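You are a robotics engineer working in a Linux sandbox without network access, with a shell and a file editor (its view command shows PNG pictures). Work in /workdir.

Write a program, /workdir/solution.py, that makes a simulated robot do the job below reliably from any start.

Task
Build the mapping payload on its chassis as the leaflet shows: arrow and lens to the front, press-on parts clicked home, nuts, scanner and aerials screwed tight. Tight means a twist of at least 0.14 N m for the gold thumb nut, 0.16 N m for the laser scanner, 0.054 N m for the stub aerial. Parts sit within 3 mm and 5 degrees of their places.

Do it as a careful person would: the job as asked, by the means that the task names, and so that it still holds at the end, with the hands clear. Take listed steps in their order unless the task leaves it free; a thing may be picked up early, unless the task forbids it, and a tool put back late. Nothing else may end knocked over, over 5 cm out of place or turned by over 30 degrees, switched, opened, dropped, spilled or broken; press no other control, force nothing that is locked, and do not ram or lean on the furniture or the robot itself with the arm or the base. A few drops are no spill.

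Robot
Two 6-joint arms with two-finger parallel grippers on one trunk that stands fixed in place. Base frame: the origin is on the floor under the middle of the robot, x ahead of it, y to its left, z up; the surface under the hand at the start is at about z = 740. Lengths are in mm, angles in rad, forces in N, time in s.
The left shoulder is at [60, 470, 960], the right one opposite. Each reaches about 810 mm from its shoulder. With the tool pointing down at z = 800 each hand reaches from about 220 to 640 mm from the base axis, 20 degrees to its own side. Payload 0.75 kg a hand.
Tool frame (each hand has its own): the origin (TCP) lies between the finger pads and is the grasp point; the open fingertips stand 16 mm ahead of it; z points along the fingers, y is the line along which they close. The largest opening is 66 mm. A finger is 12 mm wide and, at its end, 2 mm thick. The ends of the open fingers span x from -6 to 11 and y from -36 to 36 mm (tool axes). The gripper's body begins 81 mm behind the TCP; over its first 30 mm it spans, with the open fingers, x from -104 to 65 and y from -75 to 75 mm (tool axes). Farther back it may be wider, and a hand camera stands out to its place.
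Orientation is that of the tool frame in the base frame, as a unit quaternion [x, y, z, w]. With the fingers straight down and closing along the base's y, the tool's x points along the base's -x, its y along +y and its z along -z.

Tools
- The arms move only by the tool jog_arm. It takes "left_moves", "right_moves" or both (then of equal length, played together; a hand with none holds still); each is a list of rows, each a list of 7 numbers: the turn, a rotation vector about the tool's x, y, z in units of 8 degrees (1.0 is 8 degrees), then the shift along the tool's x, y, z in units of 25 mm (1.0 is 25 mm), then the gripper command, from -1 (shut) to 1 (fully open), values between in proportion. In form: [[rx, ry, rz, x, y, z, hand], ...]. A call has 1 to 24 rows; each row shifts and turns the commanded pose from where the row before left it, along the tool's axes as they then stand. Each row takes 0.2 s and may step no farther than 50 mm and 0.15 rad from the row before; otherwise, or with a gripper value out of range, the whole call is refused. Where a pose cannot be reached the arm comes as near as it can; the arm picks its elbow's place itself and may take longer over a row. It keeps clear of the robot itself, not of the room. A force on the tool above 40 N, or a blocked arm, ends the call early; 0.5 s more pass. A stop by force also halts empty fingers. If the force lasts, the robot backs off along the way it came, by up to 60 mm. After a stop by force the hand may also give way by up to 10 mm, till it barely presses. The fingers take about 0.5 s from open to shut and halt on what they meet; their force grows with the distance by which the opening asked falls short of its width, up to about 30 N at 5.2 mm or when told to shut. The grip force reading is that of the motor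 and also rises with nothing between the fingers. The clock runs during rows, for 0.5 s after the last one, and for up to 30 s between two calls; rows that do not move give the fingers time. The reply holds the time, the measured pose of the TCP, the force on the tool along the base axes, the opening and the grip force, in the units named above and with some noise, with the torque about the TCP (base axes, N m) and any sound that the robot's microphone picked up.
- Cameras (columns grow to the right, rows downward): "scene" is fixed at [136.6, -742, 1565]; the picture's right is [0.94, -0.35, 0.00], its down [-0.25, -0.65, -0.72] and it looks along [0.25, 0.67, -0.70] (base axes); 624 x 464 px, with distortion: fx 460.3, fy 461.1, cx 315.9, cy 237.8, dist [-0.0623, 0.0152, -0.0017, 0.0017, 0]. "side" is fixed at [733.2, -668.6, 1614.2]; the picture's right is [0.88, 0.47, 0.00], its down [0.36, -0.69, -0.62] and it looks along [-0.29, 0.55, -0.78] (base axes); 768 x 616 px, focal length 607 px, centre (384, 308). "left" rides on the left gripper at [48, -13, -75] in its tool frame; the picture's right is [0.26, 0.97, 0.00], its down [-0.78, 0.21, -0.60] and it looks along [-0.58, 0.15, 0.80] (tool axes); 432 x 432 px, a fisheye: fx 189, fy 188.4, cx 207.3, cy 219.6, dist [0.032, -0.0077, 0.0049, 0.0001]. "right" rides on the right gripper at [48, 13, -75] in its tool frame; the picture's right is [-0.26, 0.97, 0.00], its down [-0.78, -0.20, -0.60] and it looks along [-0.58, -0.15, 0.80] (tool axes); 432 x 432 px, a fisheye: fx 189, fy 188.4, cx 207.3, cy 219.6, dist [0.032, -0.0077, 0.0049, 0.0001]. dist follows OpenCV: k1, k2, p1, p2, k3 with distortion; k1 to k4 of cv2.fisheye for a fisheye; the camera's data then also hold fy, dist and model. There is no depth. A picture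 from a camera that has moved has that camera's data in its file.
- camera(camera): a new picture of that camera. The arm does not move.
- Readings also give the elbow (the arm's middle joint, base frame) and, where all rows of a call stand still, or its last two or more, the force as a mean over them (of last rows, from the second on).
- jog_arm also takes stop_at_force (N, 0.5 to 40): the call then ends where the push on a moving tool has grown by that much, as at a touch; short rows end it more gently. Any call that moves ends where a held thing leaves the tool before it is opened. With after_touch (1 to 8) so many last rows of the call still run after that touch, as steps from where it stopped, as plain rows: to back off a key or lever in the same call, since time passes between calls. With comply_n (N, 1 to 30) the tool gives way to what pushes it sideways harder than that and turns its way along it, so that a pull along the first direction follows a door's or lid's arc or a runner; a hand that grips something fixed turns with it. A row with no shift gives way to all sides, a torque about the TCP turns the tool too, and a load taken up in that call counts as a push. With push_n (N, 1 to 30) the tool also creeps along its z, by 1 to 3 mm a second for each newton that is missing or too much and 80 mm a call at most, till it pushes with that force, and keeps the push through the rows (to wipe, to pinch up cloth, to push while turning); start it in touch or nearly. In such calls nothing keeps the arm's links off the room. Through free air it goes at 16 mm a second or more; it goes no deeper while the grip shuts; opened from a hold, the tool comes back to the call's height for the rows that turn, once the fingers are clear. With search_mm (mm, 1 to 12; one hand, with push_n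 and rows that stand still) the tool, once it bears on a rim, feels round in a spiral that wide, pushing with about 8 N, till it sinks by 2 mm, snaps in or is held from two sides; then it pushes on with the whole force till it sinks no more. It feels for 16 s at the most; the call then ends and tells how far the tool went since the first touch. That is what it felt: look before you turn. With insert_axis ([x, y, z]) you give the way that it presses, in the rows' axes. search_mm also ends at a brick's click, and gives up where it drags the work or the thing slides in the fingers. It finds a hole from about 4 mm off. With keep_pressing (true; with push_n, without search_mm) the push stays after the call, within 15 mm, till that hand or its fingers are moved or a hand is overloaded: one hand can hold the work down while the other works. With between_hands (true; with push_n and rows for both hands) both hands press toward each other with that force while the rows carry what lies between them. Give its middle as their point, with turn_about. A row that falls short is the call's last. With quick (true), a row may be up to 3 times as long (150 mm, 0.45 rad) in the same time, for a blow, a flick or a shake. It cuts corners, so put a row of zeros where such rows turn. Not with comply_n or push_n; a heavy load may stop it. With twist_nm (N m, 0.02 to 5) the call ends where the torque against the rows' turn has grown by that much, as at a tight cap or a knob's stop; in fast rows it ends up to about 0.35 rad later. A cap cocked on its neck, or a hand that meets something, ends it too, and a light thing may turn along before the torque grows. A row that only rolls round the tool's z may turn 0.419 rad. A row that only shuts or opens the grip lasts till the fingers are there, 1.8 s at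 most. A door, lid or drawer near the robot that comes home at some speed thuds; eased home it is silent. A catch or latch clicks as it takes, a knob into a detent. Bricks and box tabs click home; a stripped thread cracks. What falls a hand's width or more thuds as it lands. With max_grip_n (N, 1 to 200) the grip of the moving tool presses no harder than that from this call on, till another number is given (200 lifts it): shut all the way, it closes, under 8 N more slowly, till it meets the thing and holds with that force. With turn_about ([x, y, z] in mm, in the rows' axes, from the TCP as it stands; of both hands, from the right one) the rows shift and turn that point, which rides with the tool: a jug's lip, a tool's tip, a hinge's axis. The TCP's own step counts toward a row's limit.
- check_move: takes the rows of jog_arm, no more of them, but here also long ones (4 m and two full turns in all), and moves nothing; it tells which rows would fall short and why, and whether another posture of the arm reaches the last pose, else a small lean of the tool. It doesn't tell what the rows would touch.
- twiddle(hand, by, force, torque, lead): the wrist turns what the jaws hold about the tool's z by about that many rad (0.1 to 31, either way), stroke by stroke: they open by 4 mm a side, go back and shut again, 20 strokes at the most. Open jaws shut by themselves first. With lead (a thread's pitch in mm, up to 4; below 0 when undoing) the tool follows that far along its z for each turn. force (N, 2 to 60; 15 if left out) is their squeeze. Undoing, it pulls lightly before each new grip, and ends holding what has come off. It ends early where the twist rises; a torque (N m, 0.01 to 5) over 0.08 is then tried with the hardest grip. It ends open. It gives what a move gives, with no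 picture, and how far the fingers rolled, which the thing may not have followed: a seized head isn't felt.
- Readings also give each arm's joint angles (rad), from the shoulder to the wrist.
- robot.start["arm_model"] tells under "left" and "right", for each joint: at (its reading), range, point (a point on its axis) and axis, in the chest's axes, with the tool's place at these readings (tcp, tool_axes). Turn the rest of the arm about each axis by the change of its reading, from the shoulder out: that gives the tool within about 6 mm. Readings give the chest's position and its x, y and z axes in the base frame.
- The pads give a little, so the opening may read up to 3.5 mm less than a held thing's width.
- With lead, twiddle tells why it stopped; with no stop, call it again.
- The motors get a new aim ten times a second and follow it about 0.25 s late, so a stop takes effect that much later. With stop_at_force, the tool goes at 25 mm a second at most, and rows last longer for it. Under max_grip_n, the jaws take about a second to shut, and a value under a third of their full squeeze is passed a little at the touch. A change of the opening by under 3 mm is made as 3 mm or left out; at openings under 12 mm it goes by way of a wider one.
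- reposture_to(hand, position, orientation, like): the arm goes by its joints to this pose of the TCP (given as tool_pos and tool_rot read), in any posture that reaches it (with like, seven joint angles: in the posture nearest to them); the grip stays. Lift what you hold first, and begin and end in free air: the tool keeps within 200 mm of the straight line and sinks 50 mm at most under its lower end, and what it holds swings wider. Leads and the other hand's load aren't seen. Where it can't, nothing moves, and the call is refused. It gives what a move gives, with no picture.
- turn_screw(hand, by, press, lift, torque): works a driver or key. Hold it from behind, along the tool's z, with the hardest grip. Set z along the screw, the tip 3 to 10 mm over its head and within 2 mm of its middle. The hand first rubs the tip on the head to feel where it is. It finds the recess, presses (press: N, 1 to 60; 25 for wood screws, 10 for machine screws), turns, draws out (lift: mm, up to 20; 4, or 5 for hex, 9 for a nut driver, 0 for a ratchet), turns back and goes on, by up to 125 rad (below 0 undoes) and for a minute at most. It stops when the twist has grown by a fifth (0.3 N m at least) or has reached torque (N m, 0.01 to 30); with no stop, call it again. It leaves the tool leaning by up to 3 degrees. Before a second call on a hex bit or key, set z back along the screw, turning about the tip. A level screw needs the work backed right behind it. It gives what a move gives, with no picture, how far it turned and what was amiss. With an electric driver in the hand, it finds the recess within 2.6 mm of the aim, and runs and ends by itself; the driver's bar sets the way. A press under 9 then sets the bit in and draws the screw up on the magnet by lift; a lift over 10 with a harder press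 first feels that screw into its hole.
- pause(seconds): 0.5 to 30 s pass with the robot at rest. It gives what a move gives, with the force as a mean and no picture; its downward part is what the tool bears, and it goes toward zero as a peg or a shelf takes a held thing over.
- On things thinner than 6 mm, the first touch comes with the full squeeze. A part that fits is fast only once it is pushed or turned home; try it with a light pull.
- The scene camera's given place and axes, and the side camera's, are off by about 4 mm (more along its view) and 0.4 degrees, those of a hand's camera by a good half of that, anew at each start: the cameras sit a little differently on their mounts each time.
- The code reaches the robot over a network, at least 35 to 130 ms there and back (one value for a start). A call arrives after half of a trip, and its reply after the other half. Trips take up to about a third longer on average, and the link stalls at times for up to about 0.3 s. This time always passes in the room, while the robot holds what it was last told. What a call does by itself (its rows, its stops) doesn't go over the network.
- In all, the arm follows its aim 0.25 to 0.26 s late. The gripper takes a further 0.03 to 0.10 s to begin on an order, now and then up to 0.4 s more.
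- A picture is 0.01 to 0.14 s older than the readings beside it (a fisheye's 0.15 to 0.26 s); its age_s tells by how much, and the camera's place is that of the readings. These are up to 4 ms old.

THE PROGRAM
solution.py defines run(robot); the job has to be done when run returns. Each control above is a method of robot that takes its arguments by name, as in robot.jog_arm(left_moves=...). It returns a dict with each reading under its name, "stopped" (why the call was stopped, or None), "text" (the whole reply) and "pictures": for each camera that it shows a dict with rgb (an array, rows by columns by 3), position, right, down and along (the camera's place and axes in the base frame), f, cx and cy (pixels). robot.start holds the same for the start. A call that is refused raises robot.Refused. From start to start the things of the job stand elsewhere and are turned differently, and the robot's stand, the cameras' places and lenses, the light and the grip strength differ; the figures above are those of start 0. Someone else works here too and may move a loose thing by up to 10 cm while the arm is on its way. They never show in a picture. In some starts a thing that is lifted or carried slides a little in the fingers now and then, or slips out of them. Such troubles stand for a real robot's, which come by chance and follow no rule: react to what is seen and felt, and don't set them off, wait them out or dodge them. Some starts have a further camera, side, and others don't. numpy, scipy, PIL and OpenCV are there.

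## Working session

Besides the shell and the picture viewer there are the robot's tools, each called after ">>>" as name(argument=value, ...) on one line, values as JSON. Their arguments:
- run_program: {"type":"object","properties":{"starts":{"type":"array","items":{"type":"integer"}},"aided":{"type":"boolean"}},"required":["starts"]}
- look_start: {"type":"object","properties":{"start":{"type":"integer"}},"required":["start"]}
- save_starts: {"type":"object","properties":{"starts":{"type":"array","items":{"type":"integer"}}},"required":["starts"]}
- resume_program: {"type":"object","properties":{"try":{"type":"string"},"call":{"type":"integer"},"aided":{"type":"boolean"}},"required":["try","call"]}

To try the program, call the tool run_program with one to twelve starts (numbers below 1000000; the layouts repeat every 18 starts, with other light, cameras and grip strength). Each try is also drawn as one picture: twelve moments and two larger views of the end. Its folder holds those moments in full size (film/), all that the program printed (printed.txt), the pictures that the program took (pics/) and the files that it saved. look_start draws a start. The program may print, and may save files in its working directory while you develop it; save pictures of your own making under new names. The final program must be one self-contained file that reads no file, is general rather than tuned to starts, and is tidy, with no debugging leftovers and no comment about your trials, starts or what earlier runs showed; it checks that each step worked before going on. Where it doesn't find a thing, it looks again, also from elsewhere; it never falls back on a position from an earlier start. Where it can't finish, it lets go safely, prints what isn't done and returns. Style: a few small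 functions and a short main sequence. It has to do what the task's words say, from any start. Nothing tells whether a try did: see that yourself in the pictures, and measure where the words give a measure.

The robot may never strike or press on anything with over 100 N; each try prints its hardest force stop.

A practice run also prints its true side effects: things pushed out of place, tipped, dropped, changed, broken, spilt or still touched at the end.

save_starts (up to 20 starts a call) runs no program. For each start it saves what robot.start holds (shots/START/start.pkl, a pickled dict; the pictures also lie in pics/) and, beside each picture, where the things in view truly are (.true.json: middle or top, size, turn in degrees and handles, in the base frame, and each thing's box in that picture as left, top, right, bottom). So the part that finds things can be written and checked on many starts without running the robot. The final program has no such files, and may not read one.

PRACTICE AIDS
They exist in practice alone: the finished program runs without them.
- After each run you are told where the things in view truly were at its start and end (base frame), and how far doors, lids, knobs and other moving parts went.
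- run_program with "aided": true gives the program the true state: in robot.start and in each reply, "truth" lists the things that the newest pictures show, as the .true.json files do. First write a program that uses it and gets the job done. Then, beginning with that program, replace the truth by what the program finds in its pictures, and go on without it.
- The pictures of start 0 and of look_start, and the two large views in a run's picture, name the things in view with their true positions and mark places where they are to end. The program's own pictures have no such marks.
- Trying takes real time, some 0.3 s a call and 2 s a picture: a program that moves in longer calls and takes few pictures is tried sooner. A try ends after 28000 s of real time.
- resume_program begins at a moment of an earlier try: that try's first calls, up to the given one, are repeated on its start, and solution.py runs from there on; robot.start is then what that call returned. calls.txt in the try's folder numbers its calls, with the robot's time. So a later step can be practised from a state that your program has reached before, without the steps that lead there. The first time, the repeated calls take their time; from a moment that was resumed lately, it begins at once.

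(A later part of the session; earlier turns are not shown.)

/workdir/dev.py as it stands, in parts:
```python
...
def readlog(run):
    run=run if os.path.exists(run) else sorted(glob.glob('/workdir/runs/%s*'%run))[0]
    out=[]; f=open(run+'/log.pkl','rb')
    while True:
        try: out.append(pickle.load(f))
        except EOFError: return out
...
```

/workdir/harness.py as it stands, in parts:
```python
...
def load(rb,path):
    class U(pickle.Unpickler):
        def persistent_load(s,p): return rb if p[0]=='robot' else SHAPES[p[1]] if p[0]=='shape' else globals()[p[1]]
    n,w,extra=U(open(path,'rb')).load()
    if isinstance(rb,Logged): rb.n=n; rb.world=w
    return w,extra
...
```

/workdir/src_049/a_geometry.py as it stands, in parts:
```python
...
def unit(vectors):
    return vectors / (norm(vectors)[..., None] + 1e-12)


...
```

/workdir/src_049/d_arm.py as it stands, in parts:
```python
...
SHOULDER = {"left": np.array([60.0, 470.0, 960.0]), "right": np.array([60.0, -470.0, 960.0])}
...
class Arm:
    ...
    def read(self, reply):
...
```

View /workdir/v/ends.png

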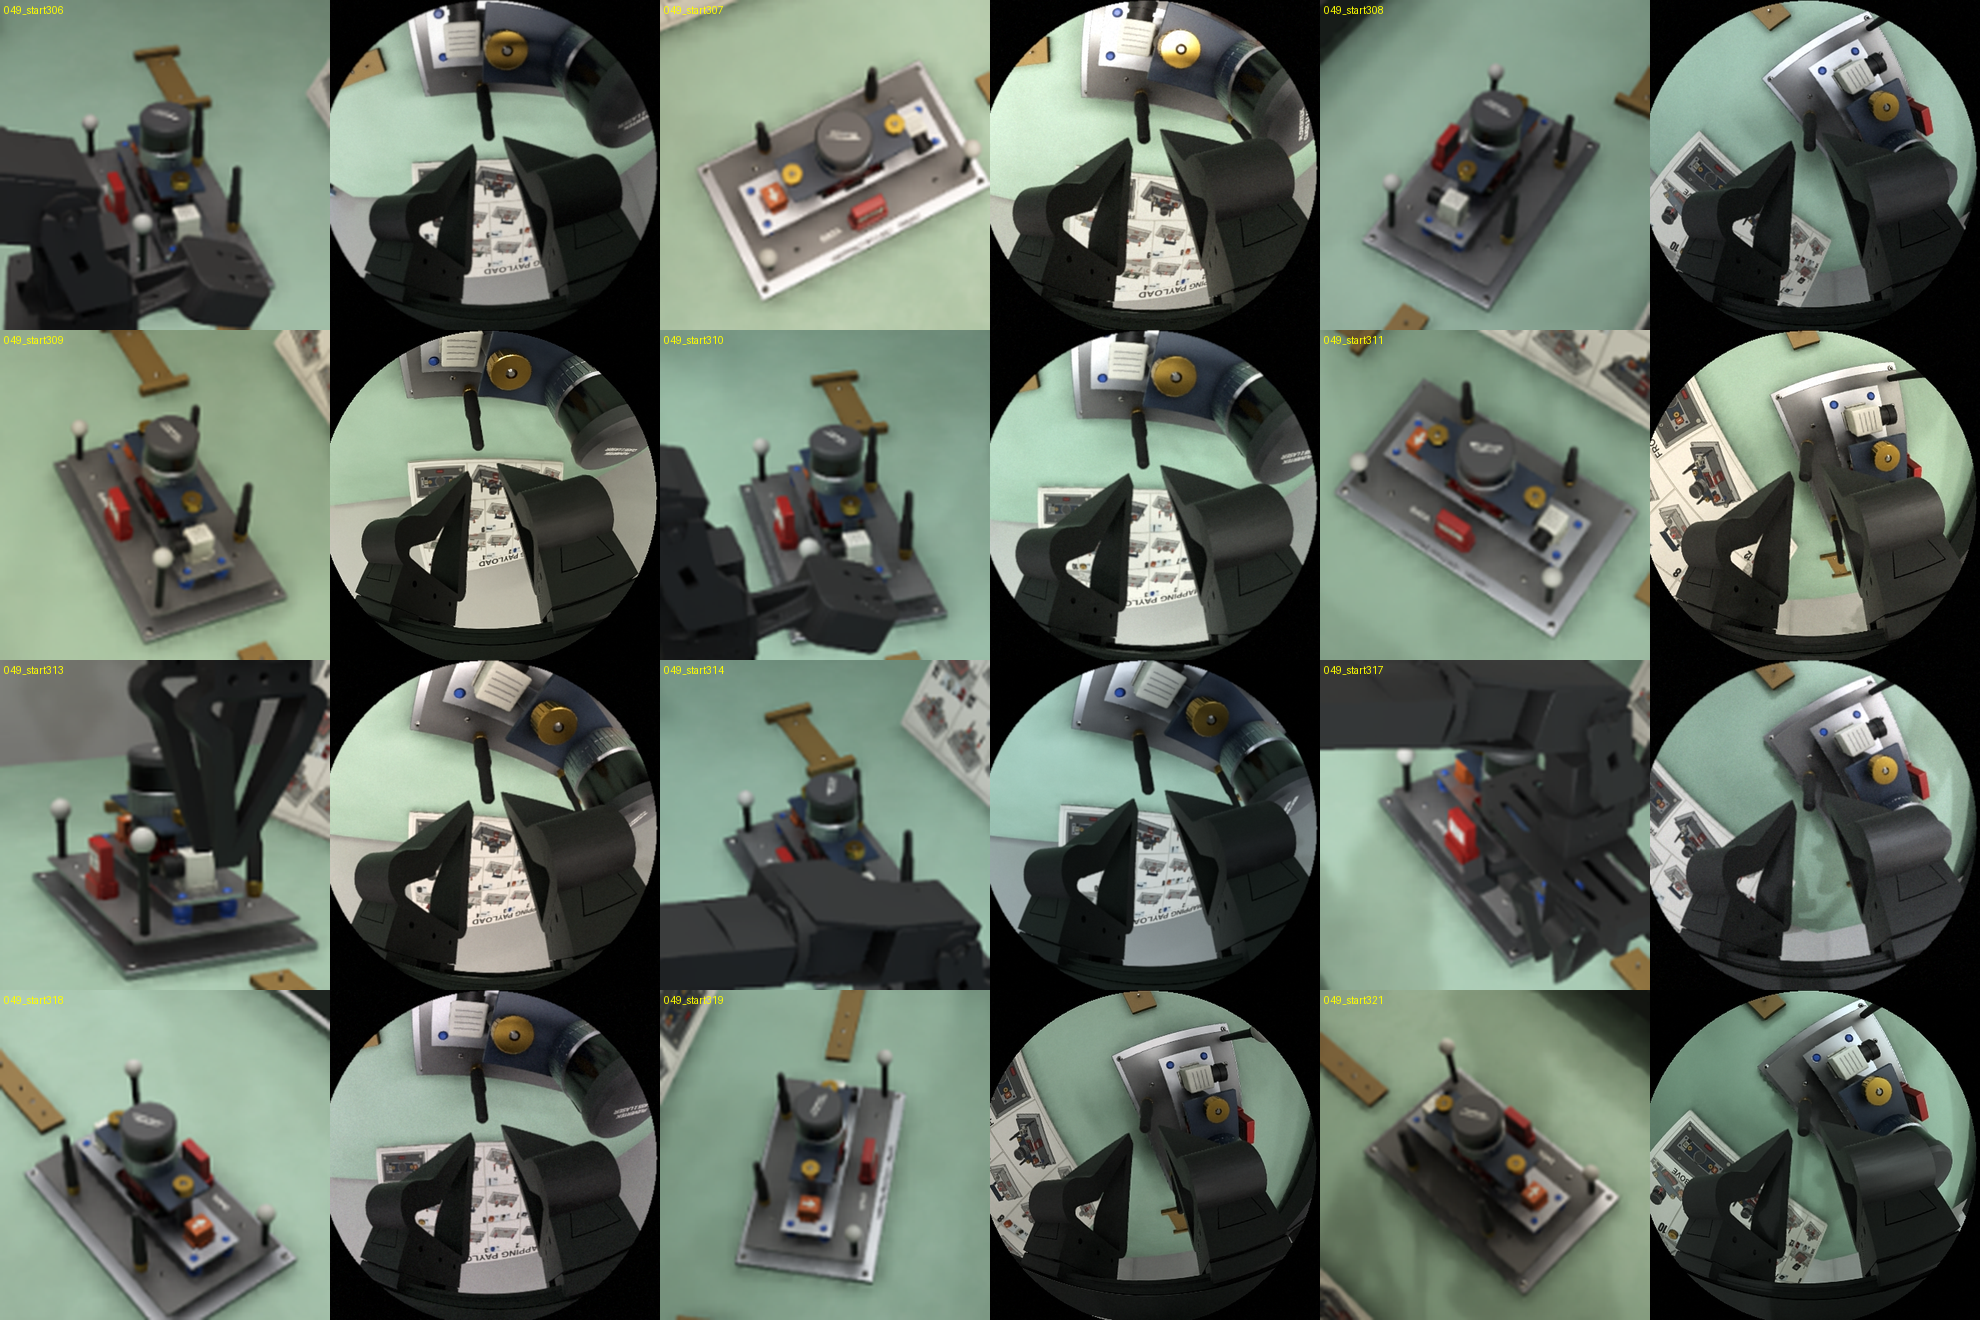

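```bash
cd /workdir && awk '/CHECKPOINT step15/,/CHECKPOINT step17/' runs/049_start311/notes.txt | grep "inspect\|PLAN\|held\|SETBACK\|lies\|search\|CHECK\|push.* 1 $" | cut -c1-170; cat pp.py; cat fv.py | head -30
```

```text
1318 2033s CHECKPOINT step15 call 1318
1325 2043s inspect marker 1.05 
1325 2043s PLAN marker 1.43 left True [ 0.29 -0.5  -0.82] [ 0.57 -0.   -0.82] [394.57  59.68 801.91] 1.00
1341 2068s held 0.52 [ 0.87 -0.1  -1.21 -0.14 -0.46 -0.25] gap 17.30 of 18
1387 2115s SETBACK the marker does not click 
1399 2131s lies 0.26 
1407 2142s inspect marker 0.71 
1407 2142s PLAN marker 0.31 left True [-0.  0. -1.] [ 0. -0. -1.] [394.53  59.69 801.91] 1.00
1417 2152s held 0.48 [ 0.39  0.6  -0.52  1.05 -0.52  0.07] gap 21.40 of 18
1522 2250s SETBACK the marker does not go in 
1534 2265s lies 0.50 
1541 2275s inspect marker 0.83 
1541 2275s PLAN marker 0.33 left True [-0.05 -0.17 -0.98] [ 0.17 -0.05 -0.98] [394.52  59.69 801.91] 1.00
1553 2289s held 0.48 [-1.22 -0.08 -0.56  0.22 -3.75  0.19] gap 17.00 of 18
1642 2376s SETBACK the marker does not click 
1654 2392s lies 0.55 
1661 2401s inspect marker 0.84 
1661 2401s PLAN marker 1.19 left True [ 0.48  0.2  -0.85] [ 0.41  0.4  -0.82] [394.49  59.69 801.93] 1.00
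1673 2414s held 0.54 [ 1.42 -0.05 -1.4  -0.03  0.37  0.39] gap 17.00 of 18
1730 2475s SETBACK the marker does not click 
1742 2492s lies 0.50 
1749 2500s inspect marker 0.94 
1749 2500s PLAN marker 0.37 left True [-0.02 -0.08 -1.  ] [-0.02 -0.08 -1.  ] [394.49  59.74 801.92] 1.00
1759 2512s held 0.51 [-2.52 -1.16  0.79 -1.04 -2.74 -1.27] gap 20.40 of 18
1793 2548s SETBACK the marker does not click 
1805 2565s lies 0.57 
1812 2575s inspect marker 0.97 
1812 2575s PLAN marker 1.09 left True [ 0.15  0.18 -0.97] [-0.22 -0.79 -0.57] [394.51  59.74 801.92] 1.00
1822 2587s held 0.45 [ 1.45  0.29 -2.65 -0.21  2.29  0.51] gap 17.50 of 18
1845 2614s SETBACK the marker does not click 
1857 2634s lies 0.46 
1865 2648s inspect marker 0.98 
1865 2648s PLAN marker 0.71 right True [ 0.17  0.3  -0.94] [ 0.24  0.24 -0.94] [394.5   59.68 801.88] 1.00
1877 2659s held 0.57 [ 0.1   0.18 -0.35 -0.36  0.27  0.19] gap 17.30 of 18
1901 2688s SETBACK the marker does not click 
1913 2704s lies 0.19 
1921 2714s inspect marker 0.97 
1921 2714s PLAN marker 6.83 right False [-0.25  0.05 -0.97] [ 0.19 -0.17 -0.97] [ 604.1  -431.37  744.06] 0.41
1937 2732s held 0.44 [  2.53  -0.67 -10.95  -1.88  -3.87   0.16] gap 15.60 of 21.71
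1937 2732s SETBACK the marker lies askew in the fingers 
1949 2749s lies 0.31 
1957 2758s inspect marker 0.80 
1957 2758s PLAN marker 13.09 right False [-0.5   0.65 -0.57] [ 0.    0.68 -0.74] [296.84 -89.51 745.61] 0.28
1967 2776s held 0.57 [-1.96  0.04 -0.8  -0.08 -0.64  0.37] gap 17.00 of 18.07
1979 2798s lies 0.53 
1979 2798s PLAN marker 1.61 left True [-0.08 -0.31 -0.95] [ 0.82 -0.01 -0.57] [394.55  59.71 801.87] 1.00
1992 2818s held 0.56 [ 0.73  0.26 -2.01  0.41  1.19 -0.42] gap 17.00 of 18
2012 2843s SETBACK the marker does not click 
2024 2862s lies 0.63 
2031 2870s inspect marker 1.12 
2031 2870s PLAN marker 1.49 left True [-0.19  0.22 -0.96] [-0.39 -0.66 -0.64] [394.56  59.67 801.84] 1.00
2045 2885s held 0.57 [ 0.05 -0.14 -1.6   0.18 -0.64 -0.95] gap 17.30 of 18
2077 2917s SETBACK the marker does not click 
2089 2934s lies 0.62 
2096 2942s inspect marker 1.13 
2096 2942s PLAN marker 1.45 left True [-0.23  0.18 -0.96] [ 0.77 -0.01 -0.64] [394.52  59.62 801.79] 1.00
2106 2953s held 0.58 [ 1.2  -0.05 -2.92 -0.06  1.08 -0.34] gap 17.30 of 18
2141 2990s push 12 [ 0.27 -0.03 -1.19] [-1.06  2.2  16.65] 1 
2146 2994s CHECKPOINT step16 call 2146
2153 3005s inspect marker 1.00 
2153 3005s PLAN marker 3.18 left True [-0.28  0.18 -0.94] [ 0.58 -0.58 -0.57] [ 392.77 -164.39  829.91] 1.00
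2165 3019s held 0.38 [ 0.13 -0.08 -0.93  0.59  1.23 -0.49] gap 17.00 of 18
2181 3041s SETBACK the marker does not click 
2193 3058s lies 0.49 
2200 3067s inspect marker 1.06 
2200 3067s PLAN marker 2.92 left True [-0.17  0.16 -0.97] [ 0.71 -0.42 -0.57] [ 392.77 -164.4   829.9 ] 1.00
2215 3088s held 0.54 [ 0.75 -0.05 -1.66  0.05  0.78  0.08] gap 17.30 of 18
2267 3145s SETBACK the marker does not click 
2280 3165s lies 0.46 
2287 3173s inspect marker 0.84 
2287 3173s PLAN marker 2.95 left True [ 0.53  0.55 -0.64] [ 0.66 -0.39 -0.64] [ 392.76 -164.4   829.9 ] 1.00
2301 3189s held 0.28 [-1.03  1.02 -3.75  0.5  -1.39 -0.04] gap 21.10 of 18
2323 3217s SETBACK the marker does not click 
2337 3232s SETBACK the left arm was held up 
2338 3234s ** None stopped in row 6 (left hand): the held thing left the tool; the commanded pose is now the measured one
2352 3260s search marker 160 0.62 [ 443.88 -143.9   785.16]
2359 3275s inspect marker 0.55 
2359 3275s search marker 160 0.50 [ 370.48 -182.49  747.91]
2365 3284s inspect marker 0.37 
2414 3358s search marker inf 0.91 [ 342.27 -363.37  744.06]
2420 3369s inspect marker 1.04 
2420 3369s PLAN marker 1.82 right True [-0.31 -0.32 -0.9 ] [-0.45  0.46 -0.77] [ 392.73 -164.4   829.9 ] 1.00
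2432 3382s held 0.55 [-0.1  -0.23 -1.74  0.48  1.44 -0.43] gap 17.50 of 18
2453 3408s SETBACK the marker does not click 
2465 3424s lies 0.49 
2472 3431s inspect marker 0.98 
2472 3431s PLAN marker 3.76 right True [-0.4  -0.6  -0.69] [-0.33  0.09 -0.94] [ 392.74 -164.41  829.89] 1.00
2482 3444s held 0.57 [ 4.03 -0.41 -2.88  2.   13.18 -2.14] gap 17.30 of 18
2513 3479s SETBACK the marker does not click 
2526 3499s lies 0.16 
2534 3513s inspect marker 0.38 
2543 3522s search marker 160 0.96 [327.33 -79.56 760.16]
2549 3533s inspect marker 0.99 
2549 3533s PLAN marker 13.55 right False [ 0.67  0.38 -0.64] [ 0.    0.68 -0.74] [302.23 -89.69 745.32] 0.31
2562 3554s held 0.48 [-0.02  0.04 -1.65 -0.29 -0.89 -0.6 ] gap 17.50 of 17.77
2573 3573s lies 0.53 
2573 3573s PLAN marker 1.87 right True [ 0.03 -0.29 -0.96] [ 0.01  0.82 -0.57] [ 392.74 -164.39  829.84] 1.00
2588 3592s held 0.54 [ 0.75  0.06 -1.67 -0.77  0.68  1.24] gap 17.30 of 18
2606 3618s SETBACK the marker does not click 
2618 3637s lies 0.57 
2625 3644s inspect marker 1.05 
2625 3644s PLAN marker 4.79 right True [-0.37 -0.53 -0.76] [ 0.01  0.77 -0.64] [ 392.66 -164.46  829.82] 1.00
2637 3660s held 0.64 [ 1.6   0.09 -0.76  0.24 -1.01  0.31] gap 17.30 of 18
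2674 3698s push 9 [ 1.18  0.39 -2.03] [-3.82 -5.75 17.16] 1 
2679 3702s CHECKPOINT step17 call 2679
"""python3 pp.py run a b [step]: tiles the hand pictures numbered a..b of a try"""
import glob,sys,os
from PIL import Image,ImageDraw
r='/workdir/runs/'+sys.argv[1]; a,b=int(sys.argv[2]),int(sys.argv[3]); st=int(sys.argv[4]) if len(sys.argv)>4 else 1
ps=sorted([p for p in glob.glob(r+'/pics/*.png') if a<=int(os.path.basename(p).split('_')[0])<=b],key=lambda s:int(os.path.basename(s).split('_')[0]))[::st]
n=len(ps); C=6 if n>12 else 4 if n>6 else 3; W=1800//C if n>12 else 432
out=Image.new('RGB',(C*W,W*((n+C-1)//C)))
for i,p in enumerate(ps):
    im=Image.open(p).convert('RGB').resize((W,W),Image.LANCZOS); ImageDraw.Draw(im).text((3,3),os.path.basename(p),fill='yellow'); out.paste(im,(i%C*W,i//C*W))
out.save('/workdir/v/pp.png'); print(n)
"""fv.py run:n[:kind] ...: overlays of fits (red before, green after)"""
from dev import *
import dev
ims=[]; logs={}; o=dict(a.split('=') for a in sys.argv[1:] if '=' in a)
for a in [a for a in sys.argv[1:] if '=' not in a]:
    run,n,*kind=a.split(':'); log=logs[run]=logs.get(run) or readlog(run)
    ix=[i for i,r in enumerate(log) if r['what']=='fit' and (not kind or r['kind'].startswith(kind[0]))]
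    i=min(ix[::-1],key=lambda i:abs((log[i]['shot'] or log[i]['n'])-int(n))); r=log[i]
    c=[x for x in log[:i] if x['what']=='camera' and x['n']==r['shot']][-1]; pic=Picture(c['reply']['pictures'][r['side']]); pic.balance([(shapeof(k),p) for k,p in r['things']]); items=[]
    for col,cam,T in (((0,0,255),r['cam0'],r['before']),((0,255,0),r['cam'],r['after']))[int(o.get('after',0)):]:
        sc=[(SHAPES[k],p) for k,p in r['things']]+[(fingers_shape(round(r['gap']*2)/2),r['tool'])]; j=r['index'] if r['index']>=0 else len(sc)-1
        sc[j]=(squashed_damper(max(round(r['gap']),9)) if r['kind']=='damper' and r['gap']<16 else sc[j][0],T); pic.pose=cam; e=Edges(pic,sc,j,150)
        items.append((carry(r['cam']@inverse(cam)@T,e.points),col))
    sh=sc[j][0]
    ims.append(overlay(pic,[] if 'bare' in o else items,carry(r['after'],sh.centre),float(o.get('half',0)) or sh.radius*1.5+8,int(o.get('n',300)),label='%s:%d %s q%.2f s%.0f'%(run.split('start')[-1],r['shot'],r['kind'],r['q'] or 0,r['surprise'])))
cols=min(int(o.get('c',4)),len(ims)); ims+=[0*ims[0]]*(-len(ims)%cols)
cv2.imwrite('v/m.png',np.vstack([np.hstack(ims[i:i+cols]) for i in range(0,len(ims),cols)]))
```

```bash
cd /workdir && cat > m1.py <<'E'
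import glob,re,numpy as np
rows=[]
for r in sorted(glob.glob('runs/04[0249]_*')+glob.glob('runs/048_*')):
    try: L=open(r+'/notes.txt').read().split('\n')
    except: continue
    cur=None; k=0
    for l in L:
        if 'CHECKPOINT' in l: k=0
        if 'PLAN marker' in l and 'True' in l:
            v=[np.array(x.split(),float) for x in re.findall(r'\[([^\]]*)\]',l)]
            cur=dict(run=r[5:],k=k,lean=np.degrees(np.arccos(-v[1][2])),tall=v[2][2]>815,push=[],sw=0,look=None,side=l.split()[5],z=v[1]); k+=1; rows.append(cur)
        elif 'PLAN' in l or 'CHECKPOINT' in l: cur=None
        elif cur is not None:
            if ' held ' in l and 'gap' in l: cur['gap']=float(l.split('gap')[1].split()[0])
            if ' sweep ' in l: cur['sw']+=1
            if ' look ' in l and not cur['push']: cur['look']=re.findall(r'\[([^\]]*)\]',l)[0]
            if ' push ' in l: cur['push'].append((int(l.split()[3]),float(re.findall(r'\[([^\]]*)\]',l)[0].split()[2]),l.split(']')[2].split()[0]))
            if 'SETBACK' in l: cur['fail']=l.split('SETBACK')[1]; cur=None
for c in rows:
    p=c['push'][-1] if c['push'] else None
    print(c['run'],c['k'],'T' if c['tall'] else 's',c['side'][0],'%2.0f'%c['lean'],c.get('gap'),'sw',c['sw'],c['look'],p,c.get('fail',''))
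E
python3 m1.py | awk '$2==0' | cut -c1-140
```

```text
040_start78 0 s r 35 17.6 sw 1 -0.4  -0.34  2.36 (12, -1.5, '1') 
040_start78 0 T r 11 17.3 sw 1 -4.18  0.73  3.27 (24, -5.01, '0')  the marker does not click
040_start79 0 s l 41 17.2 sw 1  0.56 -0.45  1.99 (12, -0.94, '1') 
040_start79 0 T r 11 17.2 sw 4 -2.45  0.52  2.74 (6, -1.0, '1') 
040_start81 0 s l 11 17.4 sw 1 -2.94  0.06  3.04 (24, -1.11, '1') 
040_start81 0 T r 11 17.4 sw 1 -2.27  0.43  1.89 (12, -1.72, '1') 
040_start83 0 s r  0 17.3 sw 1 1.27 0.73 2.09 (12, -1.16, '1') 
040_start83 0 T r 24 17.5 sw 3 -0.32 -1.33  1.   (12, -2.47, '1') 
040_start84 0 s r 41 17.4 sw 1 -0.64 -0.4   2.41 (9, -1.14, '1') 
040_start84 0 T r 35 17.4 sw 1 -0.   -1.25 -0.1  (9, -1.11, '1') 
040_start88 0 s l 20 17.2 sw 1 -2.34 -0.98  1.55 (12, -1.34, '1') 
040_start88 0 T r 11 17.6 sw 3  0.38 -1.36  4.22 (24, -1.68, '1') 
040_start89 0 s l 20 17.3 sw 1 -2.6  -1.74  1.92 (12, -1.23, '1') 
040_start89 0 T r 11 17.6 sw 1  0.78 -1.42  2.4  (9, -0.96, '1') 
040_start90 0 s r 35 17.5 sw 1 -0.43 -0.13  2.73 (12, -1.51, '1') 
040_start90 0 T r 11 17.2 sw 1  0.06 -0.88  3.28 (24, -0.79, '0')  the marker does not click
040_start91 0 s l 20 17.4 sw 2 -2.39  1.72  2.25 (9, -0.72, '1') 
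040_start91 0 T r 24 17.2 sw 1  0.54 -0.18  3.2  (18, -1.52, '1') 
040_start93 0 s l 14 19.4 sw 3  2.68 -0.59  3.33 (24, -0.22, '0')  the marker does not click
040_start93 0 T l 45 17.6 sw 1 -2.19 -0.33  0.56 (12, -1.51, '1') 
042_start60 0 s r 35 17.4 sw 1 -0.94 -0.19  2.49 (9, -1.48, '1') 
042_start60 0 T r  0 17.4 sw 1 -0.96  1.9   2.85 (21, -1.63, '1') 
042_start71 0 s l 20 17.1 sw 1 1.91 0.74 3.33 (24, -1.37, '0')  the marker does not click 
042_start71 0 T r 11 17.5 sw 1 -0.11 -0.99  2.96 (9, -1.51, '1') 
042_start72 0 s r 35 17.5 sw 1 -0.61 -0.44  3.94 (18, -1.87, '1') 
042_start72 0 T r 11 17.3 sw 1 -0.22 -0.4   2.56 (9, -1.53, '1') 
042_start76 0 s r 40 17.4 sw 1 -2.09  0.48  1.9  (9, -1.88, '1') 
042_start76 0 T r  0 17.1 sw 1 -0.47 -0.46  2.56 (9, -1.39, '1') 
042_start77 0 s l 35 17.3 sw 3 -1.63 -2.51  2.02 (21, -3.29, '1') 
042_start77 0 T r  0 17.5 sw 2 -1.78  1.81  2.43 (6, -1.42, '1') 
042_start80 0 s l  0 17.3 sw 1 -0.49  0.86  1.94 (12, -1.02, '1') 
042_start80 0 T l 41 17.3 sw 1 -2.48 -1.42  1.1  (9, -0.14, '1') 
042_start85 0 s r 35 17.3 sw 1 -2.72  0.98  1.39 (12, -1.58, '1') 
042_start85 0 T r 11 17.5 sw 3 -2.29 -2.83  2.87 (12, -1.56, '1') 
042_start86 0 s r 40 17.4 sw 1 -3.32  0.89  1.49 (9, -1.42, '1') 
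042_start86 0 T r  0 17.7 sw 2 -1.64  1.91  1.69 (9, -1.27, '1') 
042_start87 0 s r 24 17.3 sw 1 -0.53 -0.27  2.14 (12, -1.42, '1') 
042_start87 0 T r 11 17.6 sw 3 -1.74 -2.03  2.79 (6, -1.17, '1') 
044_start100 0 s r 45 17.4 sw 1 -2.16  0.16  2.56 (12, -1.09, '1') 
044_start100 0 T r 16 17.1 sw 1 -1.95  1.98  2.09 (12, -1.1, '1') 
044_start101 0 s r 11 17.2 sw 1 -2.04  1.37  2.29 (9, -1.44, '1') 
044_start101 0 T r 24 17.4 sw 1 0.09 0.17 0.1  None 
044_start104 0 s r 40 17.6 sw 1 -3.89  1.11  1.51 (9, -1.49, '1') 
044_start104 0 T r  0 17.6 sw 2 -1.24  1.58  2.47 (24, -1.82, '1') 
044_start106 0 s l 20 17.4 sw 3 -1.85 -1.2   1.66 (12, -1.01, '1') 
044_start106 0 T r 11 17.4 sw 3  0.04 -1.39  2.22 (12, -1.58, '1') 
044_start107 0 s l 20 17.3 sw 1 -0.95 -1.09  4.91 (24, -3.09, '0')  the marker does not click 
044_start107 0 T r  0 17.5 sw 1 -1.4   1.31  4.45 (21, -3.05, '0')  the marker does not click 
044_start110 0 s l 20 17.4 sw 1 -2.83  1.36  2.01 (12, -1.18, '1') 
044_start110 0 T r 11 17.4 sw 3 -0.04 -1.36  4.5  (18, -1.3, '1') 
044_start94 0 s r 40 17.4 sw 1 -0.7  -0.25  2.01 (9, -0.98, '1') 
044_start94 0 T r 11 17.4 sw 1 -1.52  0.31  2.76 (21, -0.2, '1') 
044_start95 0 s l 35 17.2 sw 3 1.5  0.92 1.98 (24, -3.31, '0')  the marker does not click 
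044_start95 0 T r  0 17.3 sw 1 -1.87  2.1   2.55 (24, -2.28, '1') 
044_start96 0 s l  0 17.2 sw 3 -1.86 -2.    1.63 (9, -0.96, '1') 
044_start96 0 T r  0 17.2 sw 1 -1.24  1.27  2.56 (12, -1.84, '1') 
044_start97 0 s l 40 17.3 sw 1 -0.07 -0.27  1.64 (12, -1.11, '1') 
044_start97 0 T r 11 17.3 sw 1 -2.34  0.71  2.38 (18, -1.74, '1') 
044_start98 0 s r 45 None sw 0 None None  the fingers missed the marker 
044_start98 0 T r  0 17.3 sw 1 -1.86  0.95  2.57 (21, -1.04, '1') 
044_start99 0 s l 11 17.5 sw 1 -2.1  -0.09  2.54 (6, -0.68, '1') 
044_start99 0 T r 11 17.5 sw 1 -2.09  0.24  1.74 (9, -1.05, '1') 
048_start213 0 s r 24 17.2 sw 1 -0.46 -0.3   2.14 (12, -1.42, '1') 
048_start213 0 T r  8 17.6 sw 5 -1.43 -2.04  4.15 (24, -1.13, '0')  the marker does not click 
049_start306 0 s r 41 17.6 sw 1 -0.32  0.4   2.32 (9, -1.76, '1') 
049_start306 0 T r 11 17.3 sw 1 -0.06 -0.71  2.34 (9, -1.84, '1') 
049_start307 0 s l 20 17.4 sw 2 -2.46  1.47  2.35 (12, -1.81, '1') 
049_start307 0 T r 20 17.3 sw 1 -0.48 -1.9   0.38 (15, -2.27, '1') 
049_start308 0 s r 26 17.1 sw 1 -3.05  0.96  2.37 (12, -1.39, '1') 
049_start308 0 T r 11 17.5 sw 1  0.18 -0.65  2.92 (18, -1.2, '1') 
049_start309 0 s l 20 17.3 sw 3 -1.93 -2.3   2.19 (9, -0.81, '1') 
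049_start309 0 T r 11 17.3 sw 1 -2.96 -0.01  2.28 (9, -1.5, '1') 
049_start310 0 s r 40 17.5 sw 1 -0.33  0.15  1.08 (9, -1.44, '1') 
049_start310 0 T r  0 17.2 sw 1 -0.58 -0.92  3.25 (9, -1.31, '1') 
049_start311 0 s l 35 17.3 sw 3 1.43 0.67 2.05 (24, -1.9, '0')  the marker does not click 
049_start311 0 T l 55 17.0 sw 1 -2.38 -2.04  0.84 (24, -2.75, '0')  the marker does not click 
049_start313 0 s l 41 17.3 sw 3  0.28 -1.    1.39 (9, -1.41, '1') 
049_start313 0 T r 11 17.3 sw 1 -2.62  0.33  2.4  (12, -1.47, '1') 
049_start314 0 s l  0 17.4 sw 1 -0.26  1.03  1.85 (24, -1.12, '1') 
049_start314 0 T l 46 17.4 sw 1 -2.29 -1.29  0.76 (12, -1.23, '1') 
049_start317 0 s r 11 17.2 sw 1 -2.84  1.32  2.88 (12, -1.58, '1') 
049_start317 0 T r 24 17.6 sw 1  0.54 -0.13  3.38 (9, -0.97, '1') 
049_start318 0 s r 41 17.3 sw 1 -0.11 -0.35  1.9  (9, -1.17, '1') 
049_start318 0 T r 35 17.3 sw 1  0.29 -1.03 -0.7  (9, -1.32, '1') 
049_start319 0 s r 35 17.3 sw 1 -0.49 -0.41  3.02 (6, -1.13, '1') 
049_start319 0 T r 11 17.7 sw 3 -1.62 -2.51  2.42 (9, -0.84, '1') 
049_start321 0 s r 24 17.3 sw 1  0.25 -0.59  2.63 (12, -1.12, '1') 
049_start321 0 T r  0 17.6 sw 1 -2.05 -0.52  2.33 (9, -0.97, '1') 
```

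```bash
cd /workdir && python3 fv.py 049_start311:1371:marker 049_start311:1380:marker 049_start311:1389:marker 049_start311:1392:marker 049_start311:1399:marker 049_start311:1407:marker 049_start311:2165:marker 049_start311:2170:marker 049_start311:2175:marker 049_start311:2183:marker 049_start311:1988:marker 049_start311:2005:marker after=1 n=360 && awk '/CHECKPOINT step16/,/SETBACK the marker does not click/' runs/049_start311/notes.txt | head -32 | cut -c1-220
```

```text
2146 2994s CHECKPOINT step16 call 2146
2153 3005s inspect marker 1.00 
2153 3005s PLAN marker 3.18 left True [-0.28  0.18 -0.94] [ 0.58 -0.58 -0.57] [ 392.77 -164.39  829.91] 1.00
2159 3014s settle [0.92 0.03 1.05]
2161 3016s settle [0.05 0.16 1.18]
2162 3016s at marker left miss [ 0.64 -0.6   1.07]
2165 3019s load 0.38 0.38
2165 3019s held 0.38 [ 0.13 -0.08 -0.93  0.59  1.23 -0.49] gap 17.00 of 18
2168 3026s load 0.47 0.50
2168 3026s look 0.62 0.47 [-6.43  0.43 28.94] 
2170 3027s load 0.46 0.50
2170 3027s look 0.67 0.46 [-5.15 -0.2  15.33] 
2173 3031s land [ 0.36 -2.36] -4.08
2173 3031s sweep -0.08 (-2.2 -2.4 1.9) False False
2174 3031s load 0.49 0.49
2174 3031s look 0.71 0.49 [-2.38 -2.04  0.84] 
2175 3033s push 6 [-0.56 -0.5   0.61] [-4.74 11.72 13.21] 0 
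2176 3034s push 9 [-0.44 -1.07  0.18] [-3.95  9.66 17.04] 0 
2177 3036s push 12 [-0.35 -1.24  0.03] [-3.12  8.27 19.72] 0 
2178 3037s push 15 [-0.48 -1.47 -0.12] [-2.65  9.34 21.91] 0 
2179 3038s push 18 [-0.37 -1.6  -0.7 ] [ 1.49 -2.06 23.92] 0 
2180 3040s push 21 [-0.61 -1.59 -1.03] [ 1.56 -2.29 25.61] 0 
2181 3041s push 24 [-1.04 -1.37 -2.75] [-0.88  4.63 29.68] 0 
2181 3041s SETBACK the marker does not click 
```

View /workdir/v/m.png

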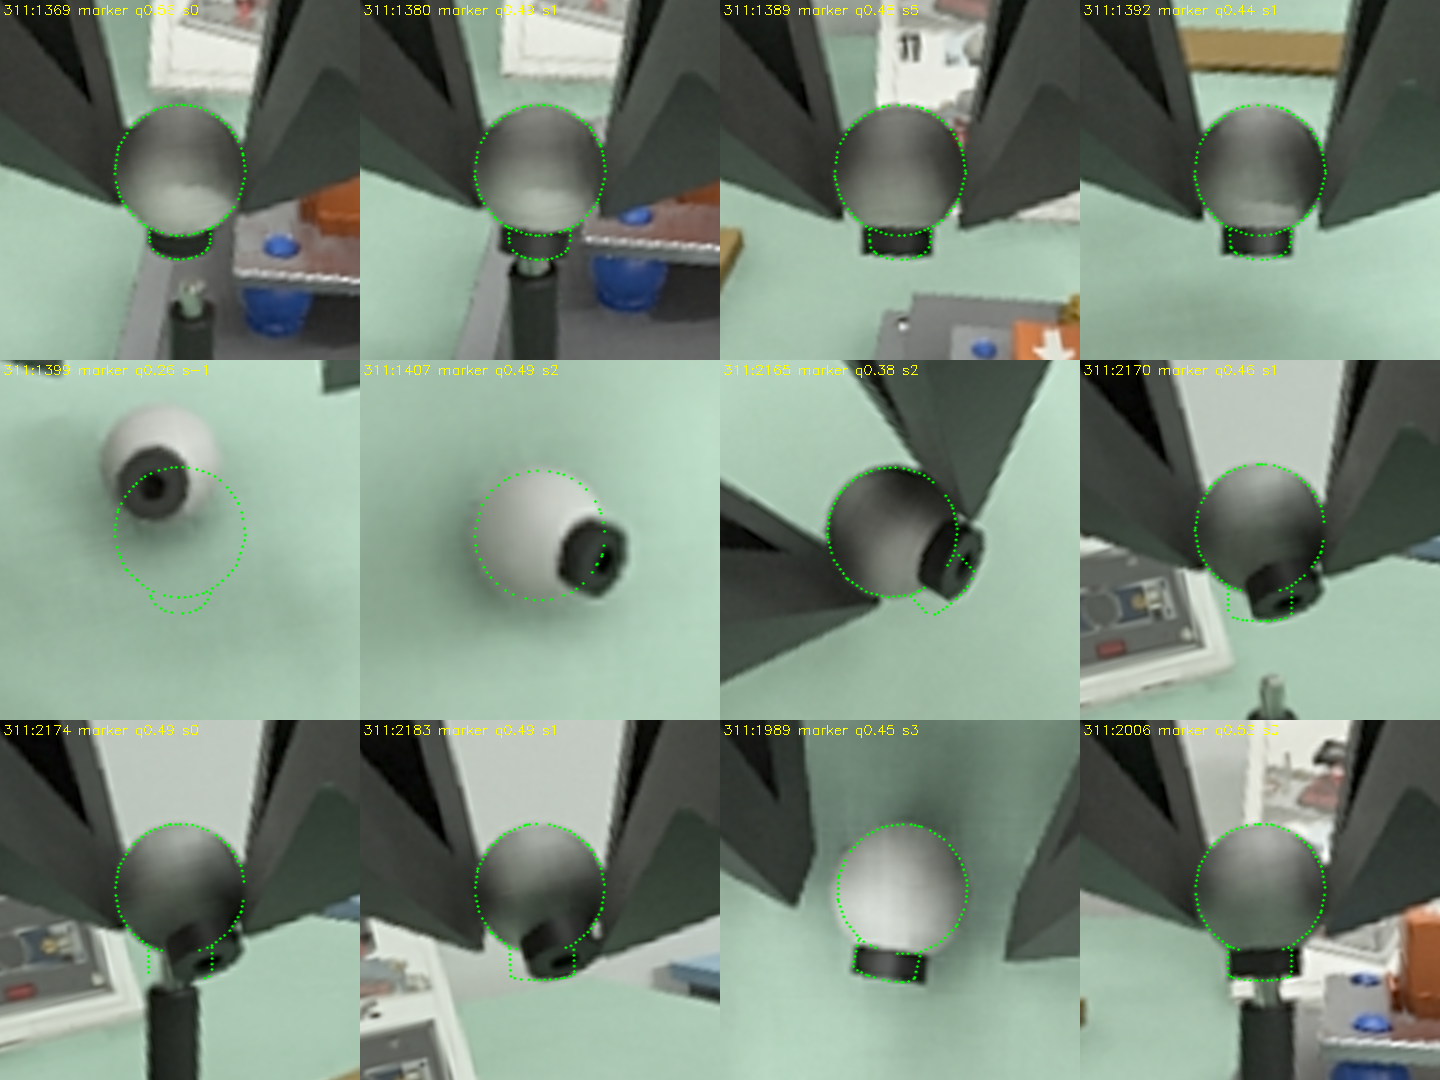

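```bash
cd /workdir && cat > m2.py <<'E'
from dev import *
import re
exec(open('m1.py').read().split('for c in rows')[0].replace("cur=dict(","cur=dict(n=int(l.split()[0]),").replace("if ' sweep ' in l: cur['sw']+=1","if ' sweep ' in l: cur['sw']+=1; cur['ns']=int(l.split()[0])"))
logs={}
out=[]
for c in rows:
    if c['k'] or 'ns' not in c or not c['push']: continue
    if c['run'] not in logs: logs={c['run']:readlog('runs/'+c['run']) if 0 else pickle.load(open('runs/'+c['run']+'/log.pkl','rb'))}
    r=[r for r in logs[c['run']] if r['what']=='fit' and r['n']<=c['ns'] and r['kind']=='marker'][-1]
    T=r['tool']; rad=unit((T[:3,3]-SHOULDER[r['side']])*[1,1,0]); ang=np.degrees(np.arccos(abs(T[:3,1]@rad)))
    out.append((ang,c['run'],'T' if c['tall'] else 's',c['side'][0],round(c['lean']),c['gap'],c['sw'],c['look'],c['push'][-1][0],c.get('fail','')))
for o in sorted(out): print('%3.0f'%o[0],*o[1:])
E
python3 m2.py; sed -n '/def fit_load/,/^    def [a-z]*(/p' src/e_world.py
```

```text
    def fit_load(self, picture, thing):
        """Fits a held part, far from its last place in the fingers if it suits the picture better there."""
        self.loosen(thing, 0.8, 2)
        kept, near = self.doubt.copy(), self.fit(picture, thing, learn=False)
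        self.loosen(thing, 4, 12)
        far = self.fit(picture, thing, learn=False)
        note(self, "load", near, far)
        if far < near + 0.06:
            self.doubt = kept
        return self.fit(picture, thing)

    def update(self, slope, miss, noise):Traceback (most recent call last):
  File "/workdir/m2.py", line 9, in <module>
    r=[r for r in logs[c['run']] if r['what']=='fit' and r['n']<=c['ns'] and r['kind']=='marker'][-1]
                                    ~^^^^^^^^
TypeError: string indices must be integers, not 'str'
```

```bash
cd /workdir && cat src/e_world.py
```

```text
# ----------------------------------------------------------------------------
# What the robot believes: one Kalman filter over the arms' errors and all poses
# ----------------------------------------------------------------------------

OFFSETS, GIVE, STRAY, CAMERA = slice(0, 6), slice(6, 12), slice(12, 18), slice(18, 24)
STRAY_SPREAD = np.array([0.001, 0.0012, 0.0015, 0.003, 0.003, 0.003])
ARM_SPREAD = np.r_[[0.015, 0.015, 0.02, 0.04, 0.035, 0.04], [0, 0.001, 0.002, 0.008, 0.008, 0], STRAY_SPREAD, [2.2] * 3, [0.004] * 3]
CHANCE = np.random.default_rng(1).normal(size=(1500, 6))


def spread(across, height, tilt, yaw):
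    """The covariance of a pose from its errors in mm and degrees."""
    return np.diag([across, across, height, *np.radians([tilt, tilt, yaw])]) ** 2


def both(rotation):
    return np.kron(np.eye(2), rotation[:3, :3])


def lever(arm):
    """Carries a small motion from one point of a body to another, arm away."""
    out = np.eye(6)
    out[:3, 3:] = np.cross(np.eye(3), arm).T
    return out


class Thing:
    """Something on the table, or in a hand; then its place is kept in the tool frame."""

    def __init__(self, kind, slot):
        self.kind, self.place, self.slot = kind, shift(400, 0, TABLE_Z), slot
        self.holder, self.lost, self.setbacks, self.turns = None, True, 0, 0.0

    @property
    def shape(self):
        return squashed_damper(max(round(self.holder.gap), 9)) if self.holder and self.kind == "damper" else SHAPES[self.kind]

    @property
    def pose(self):
        return self.holder.pose @ self.place if self.holder else self.place

    @property
    def centre(self):
        return carry(self.pose, self.shape.centre)


class Hand(Arm):
    """An arm with what the pictures have shown of its errors."""

    def __init__(self, robot, side, slot):
        self.slot, self.errors, self.load = slot, np.zeros(24), None
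        super().__init__(robot, side)
        self.seen_at = self.joints.copy()

    def error(self, joints):
        return self.errors[OFFSETS] + self.errors[GIVE] * weight_torques(self.side, joints) + self.errors[STRAY]

    def read(self, reply):
        super().read(reply)
        self.known = None

    def send(self, aims, **options):
        gap = self.gap
        super().send(aims, **options)
        if self.load and self.gap < min(1.5, gap / 2):
            thing = self.load
            thing.place, thing.holder, thing.lost, self.load = thing.pose, None, True, None
            raise Setback(f"the {thing.kind} slipped out of the fingers")

    @property
    def true_joints(self):
        return self.joints + self.error(self.joints)

    @property
    def pose(self):
        if self.known is None:
            self.known = tool_pose(self.side, self.true_joints)
        return self.known

    def joints_for(self, pose):
        joints = solve(self.side, pose)
        return joints - self.error(joints)


def located(picture, scene, index, doubt):
    """Fits a thing of the scene to the picture within its doubt: pose, quality, and the weighted edge equations."""
    shape, guess = scene[index]
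    edges = Edges(picture, scene, index, 120)
    if len(edges.points) < 10:
        return guess, 0.0, None, None
    points, _, normals, gain = edges.placed(guess)
    slope = np.c_[gain, np.cross(points - guess[:3, 3], gain)]
    blur = np.sqrt(((slope @ doubt) * slope).sum(1).mean())
    starts = [guess]
    if blur > 2:
        steps = CHANCE[:int(min(40 * blur ** 2, 1500))] @ np.linalg.cholesky(doubt).T
        moved = points[:, None] + steps[:, :3] + np.cross(steps[:, 3:], (points - guess[:3, 3])[:, None])
        pixels = picture.project(moved)
        rises = sum(picture.colours(pixels, image) * normals[:, None, k:k + 1] for k, image in enumerate(picture.slopes))
        starts += [nudged(guess, steps[k]) for k in np.argsort(-edges.likeness(rises).mean(0))[:3]]
    fits = [settled(picture, scene, index, start, doubt, blur > 1) for start in starts]
    return max(fits, key=lambda fit: fit[1])


def settled(picture, scene, index, pose, doubt, wide):
    shape, guess = scene[index]
    pull, scene = np.linalg.inv(doubt), list(scene)
    for reach, widths in [(6, (3, 2, 1.4)), (3, (1.4, 1, 0.7)), (2, (0.7, 0.6))][0 if wide else 1:]:
        scene[index] = shape, pose
        edges = Edges(picture, scene, index, int(np.clip(6 * shape.radius, 150, 450)))
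        if len(edges.points) < 10:
            return pose, 0.0, None, None
        points, pixels, normals, gain = edges.placed(pose)
        places, weights = edges.search(pixels, normals, reach)
        slope, step = np.c_[gain, np.cross(points - pose[:3, 3], gain)], np.zeros(6)
        for width in np.repeat(widths, 2):
            offsets, trust = matched(places, weights, slope @ step, width)
            weight = trust / (width ** 2 + (0.25 * norm(gain)) ** 2) / 3
            firm = (slope.T * weight) @ slope
            step = np.linalg.solve(firm + pull, (slope.T * weight) @ offsets + pull @ difference(pose, guess))
        pose = nudged(pose, step)
    return pose, trust.mean(), firm, (slope.T * weight) @ (offsets - slope @ step)


class World:
    def __init__(self, robot):
        self.robot, self.things, self.built, self.table = robot, [], [], None
        self.hands = [Hand(robot, side, slice(24 * i, 24 * i + 24)) for i, side in enumerate(SHOULDER)]
        self.doubt = np.diag(np.tile(ARM_SPREAD, 2) ** 2 + 1e-14)
        self.chassis, self.whims = self.add("chassis"), np.random.default_rng(2)

    def add(self, kind):
        """A further thing, which has yet to be found."""
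        self.things.append(Thing(kind, slice(len(self.doubt), len(self.doubt) + 6)))
        self.doubt = np.pad(self.doubt, (0, 6))
        return self.things[-1]

    def reset(self, thing, pose, doubt, holder=None):
        """Starts anew with a thing at this pose in the base frame, on its own or held."""
        frame = inverse(holder.pose) if holder else np.eye(4)
        thing.place, thing.holder, thing.lost = frame @ pose, holder, False
        self.doubt[thing.slot], self.doubt[:, thing.slot] = 0, 0
        self.doubt[thing.slot, thing.slot] = both(frame) @ doubt @ both(frame).T

    def attach(self, thing, base, seat, doubt):
        """Fixes a thing at its seat on another, so that what is seen of one tells of both."""
        self.reset(thing, base.pose @ seat, doubt)
        link = lever(thing.pose[:3, 3] - base.pose[:3, 3])
        shared = link @ self.doubt[base.slot]
        self.doubt[thing.slot] += shared
        self.doubt[:, thing.slot] += shared.T
        self.doubt[thing.slot, thing.slot] += shared[:, base.slot] @ link.T

    def loosen(self, thing, slide, swivel):
        """Allows for a held part having slid (mm) and swivelled (degrees) between the pads."""
        link = lever(thing.place[:3, 3] - PAD)
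        self.doubt[thing.slot, thing.slot] += link @ np.diag([slide, 0.1 * slide, slide, *np.radians(swivel * np.array([0.25, 1, 0.25]))]) ** 2 @ link.T

    def hand_slope(self, hand, point):
        """How a point that rides on a hand moves with the filter's state."""
        slope = np.zeros((6, len(self.doubt)))
        joints = jacobian(hand.side, hand.true_joints, point)
        slope[:, hand.slot][:, :18] = np.c_[joints, joints * weight_torques(hand.side, hand.joints), joints]
        return slope

    def thing_slope(self, thing):
        slope = self.hand_slope(thing.holder, thing.pose[:3, 3]) if thing.holder else np.zeros((6, len(self.doubt)))
        slope[:, thing.slot] = both(thing.holder.pose) if thing.holder else np.eye(6)
        return slope

    def camera_slope(self, hand, point):
        slope = self.hand_slope(hand, point)
        slope[:, hand.slot][:, CAMERA] = lever(point - self.camera_pose(hand)[:3, 3]) @ both(hand.pose)
        return slope

    @staticmethod
    def camera_pose(hand):
        return hand.pose @ nudged(MOUNT[hand.side], hand.errors[CAMERA])

    def forget_stray(self):
        """The play in the joints is drawn anew as they move."""
        for hand in self.hands:
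            kept = np.exp(-np.abs(hand.joints - hand.seen_at).max() / 0.3 - 0.01)
            slots = np.arange(len(self.doubt))[hand.slot][STRAY]
            self.doubt[slots] *= kept
            self.doubt[:, slots] *= kept
            self.doubt[slots, slots] += (1 - kept ** 2) * STRAY_SPREAD ** 2
            hand.errors[STRAY] *= kept
            hand.seen_at, hand.known = hand.joints.copy(), None

    def shoot(self, hand):
        reply = self.robot.camera(camera=hand.side)
        picture = Picture(reply["pictures"][hand.side])
        hand.listen(reply)
        hand.joints = solve(hand.side, picture.pose @ inverse(MOUNT[hand.side]))
        self.forget_stray()
        picture.hand, picture.pose = hand, self.camera_pose(hand)
        picture.balance(self.scene(hand))
        picture.moment = [(each.joints.copy(), each.gap) for each in self.hands]
        return picture

    @contextlib.contextmanager
    def recalled(self, picture):
        """For a while, the hands are thought to be where they were when a picture was taken."""
        def place(moment):
            for hand, (joints, gap) in zip(self.hands, moment):
                hand.joints, hand.gap = joints, gap
            self.forget_stray()

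        now = [(hand.joints, hand.gap) for hand in self.hands]
        place(picture.moment)
        picture.pose = self.camera_pose(picture.hand)
        yield
        place(now)

    @property
    def clicks(self):
        """The parts that have snapped home since the step began, less those that popped out."""
        return sum(hand.clicks for hand in self.hands)

    @property
    def known(self):
        return [thing for thing in self.things if not thing.lost]

    def scene(self, hand):
        """The things that are known, then the looking hand's fingers, then the other hand."""
        other = self.hands[hand is self.hands[0]]
        return ([(thing.shape, thing.pose) for thing in self.known]
                + [(fingers_shape(round(hand.gap * 2) / 2), hand.pose), (hand_shape(other.side, round(other.gap)), other.pose)])

    def fit(self, picture, thing, start=None, learn=True):
        """Finds a thing (None: the fingers) near where it is believed to be, or near start, and learns from it. Returns the quality."""
        if thing and thing.lost:
            return 0.0
        hand, scene = picture.hand, self.scene(picture.hand)
        picture.pose = self.camera_pose(hand)
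        index = self.known.index(thing) if thing else len(scene) - 2
        shape, pose = scene[index]
        slope = (self.thing_slope(thing) if thing else self.hand_slope(hand, pose[:3, 3])) - self.camera_slope(hand, pose[:3, 3])
        sight = carry(pose, shape.centre) - picture.pose[:3, 3]
        floor = spread(0.12, 0.12, 9 / shape.radius, 7 / shape.radius)
        floor[:3, :3] += np.outer(sight, sight) * ((0.1 + 0.001 * norm(sight)) / shape.radius) ** 2
        if start is None:
            found = located(picture, scene, index, slope @ self.doubt @ slope.T + floor)
        else:
            scene[index] = shape, start
            found = located(picture, scene, index, spread(7, 7, 2.5, 3))
        fitted, quality, firm, rest = found
        if not learn or quality < (0.18 if thing and thing.holder else 0.3):
            return quality
        sizes, axes = np.linalg.eigh(firm + 1e-6 * np.eye(6))
        root = (axes * np.sqrt(sizes)).T
        self.update(root @ slope, root @ difference(pose, fitted) + axes.T @ rest / np.sqrt(sizes), np.eye(6) + root @ floor @ root.T)
        return quality

    def fit_load(self, picture, thing):
        """Fits a held part, far from its last place in the fingers if it suits the picture better there."""
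        self.loosen(thing, 0.8, 2)
        kept, near = self.doubt.copy(), self.fit(picture, thing, learn=False)
        self.loosen(thing, 4, 12)
        far = self.fit(picture, thing, learn=False)
        note(self, "load", near, far)
        if far < near + 0.06:
            self.doubt = kept
        return self.fit(picture, thing)

    def update(self, slope, miss, noise):
        """A Kalman step; a measure far from what was expected counts for less."""
        expected = slope @ self.doubt @ slope.T
        surprise = miss @ np.linalg.solve(expected + noise, miss)
        self.surprise = surprise  # dev
        gain = np.linalg.solve(expected + noise * max(1, surprise / 12), slope @ self.doubt).T
        change = gain @ miss
        self.doubt -= gain @ slope @ self.doubt
        self.doubt = (self.doubt + self.doubt.T) / 2
        for hand in self.hands:
            hand.errors += change[hand.slot]
            hand.known = None
        for thing in self.things:
            thing.place = nudged(thing.place, change[thing.slot])
```

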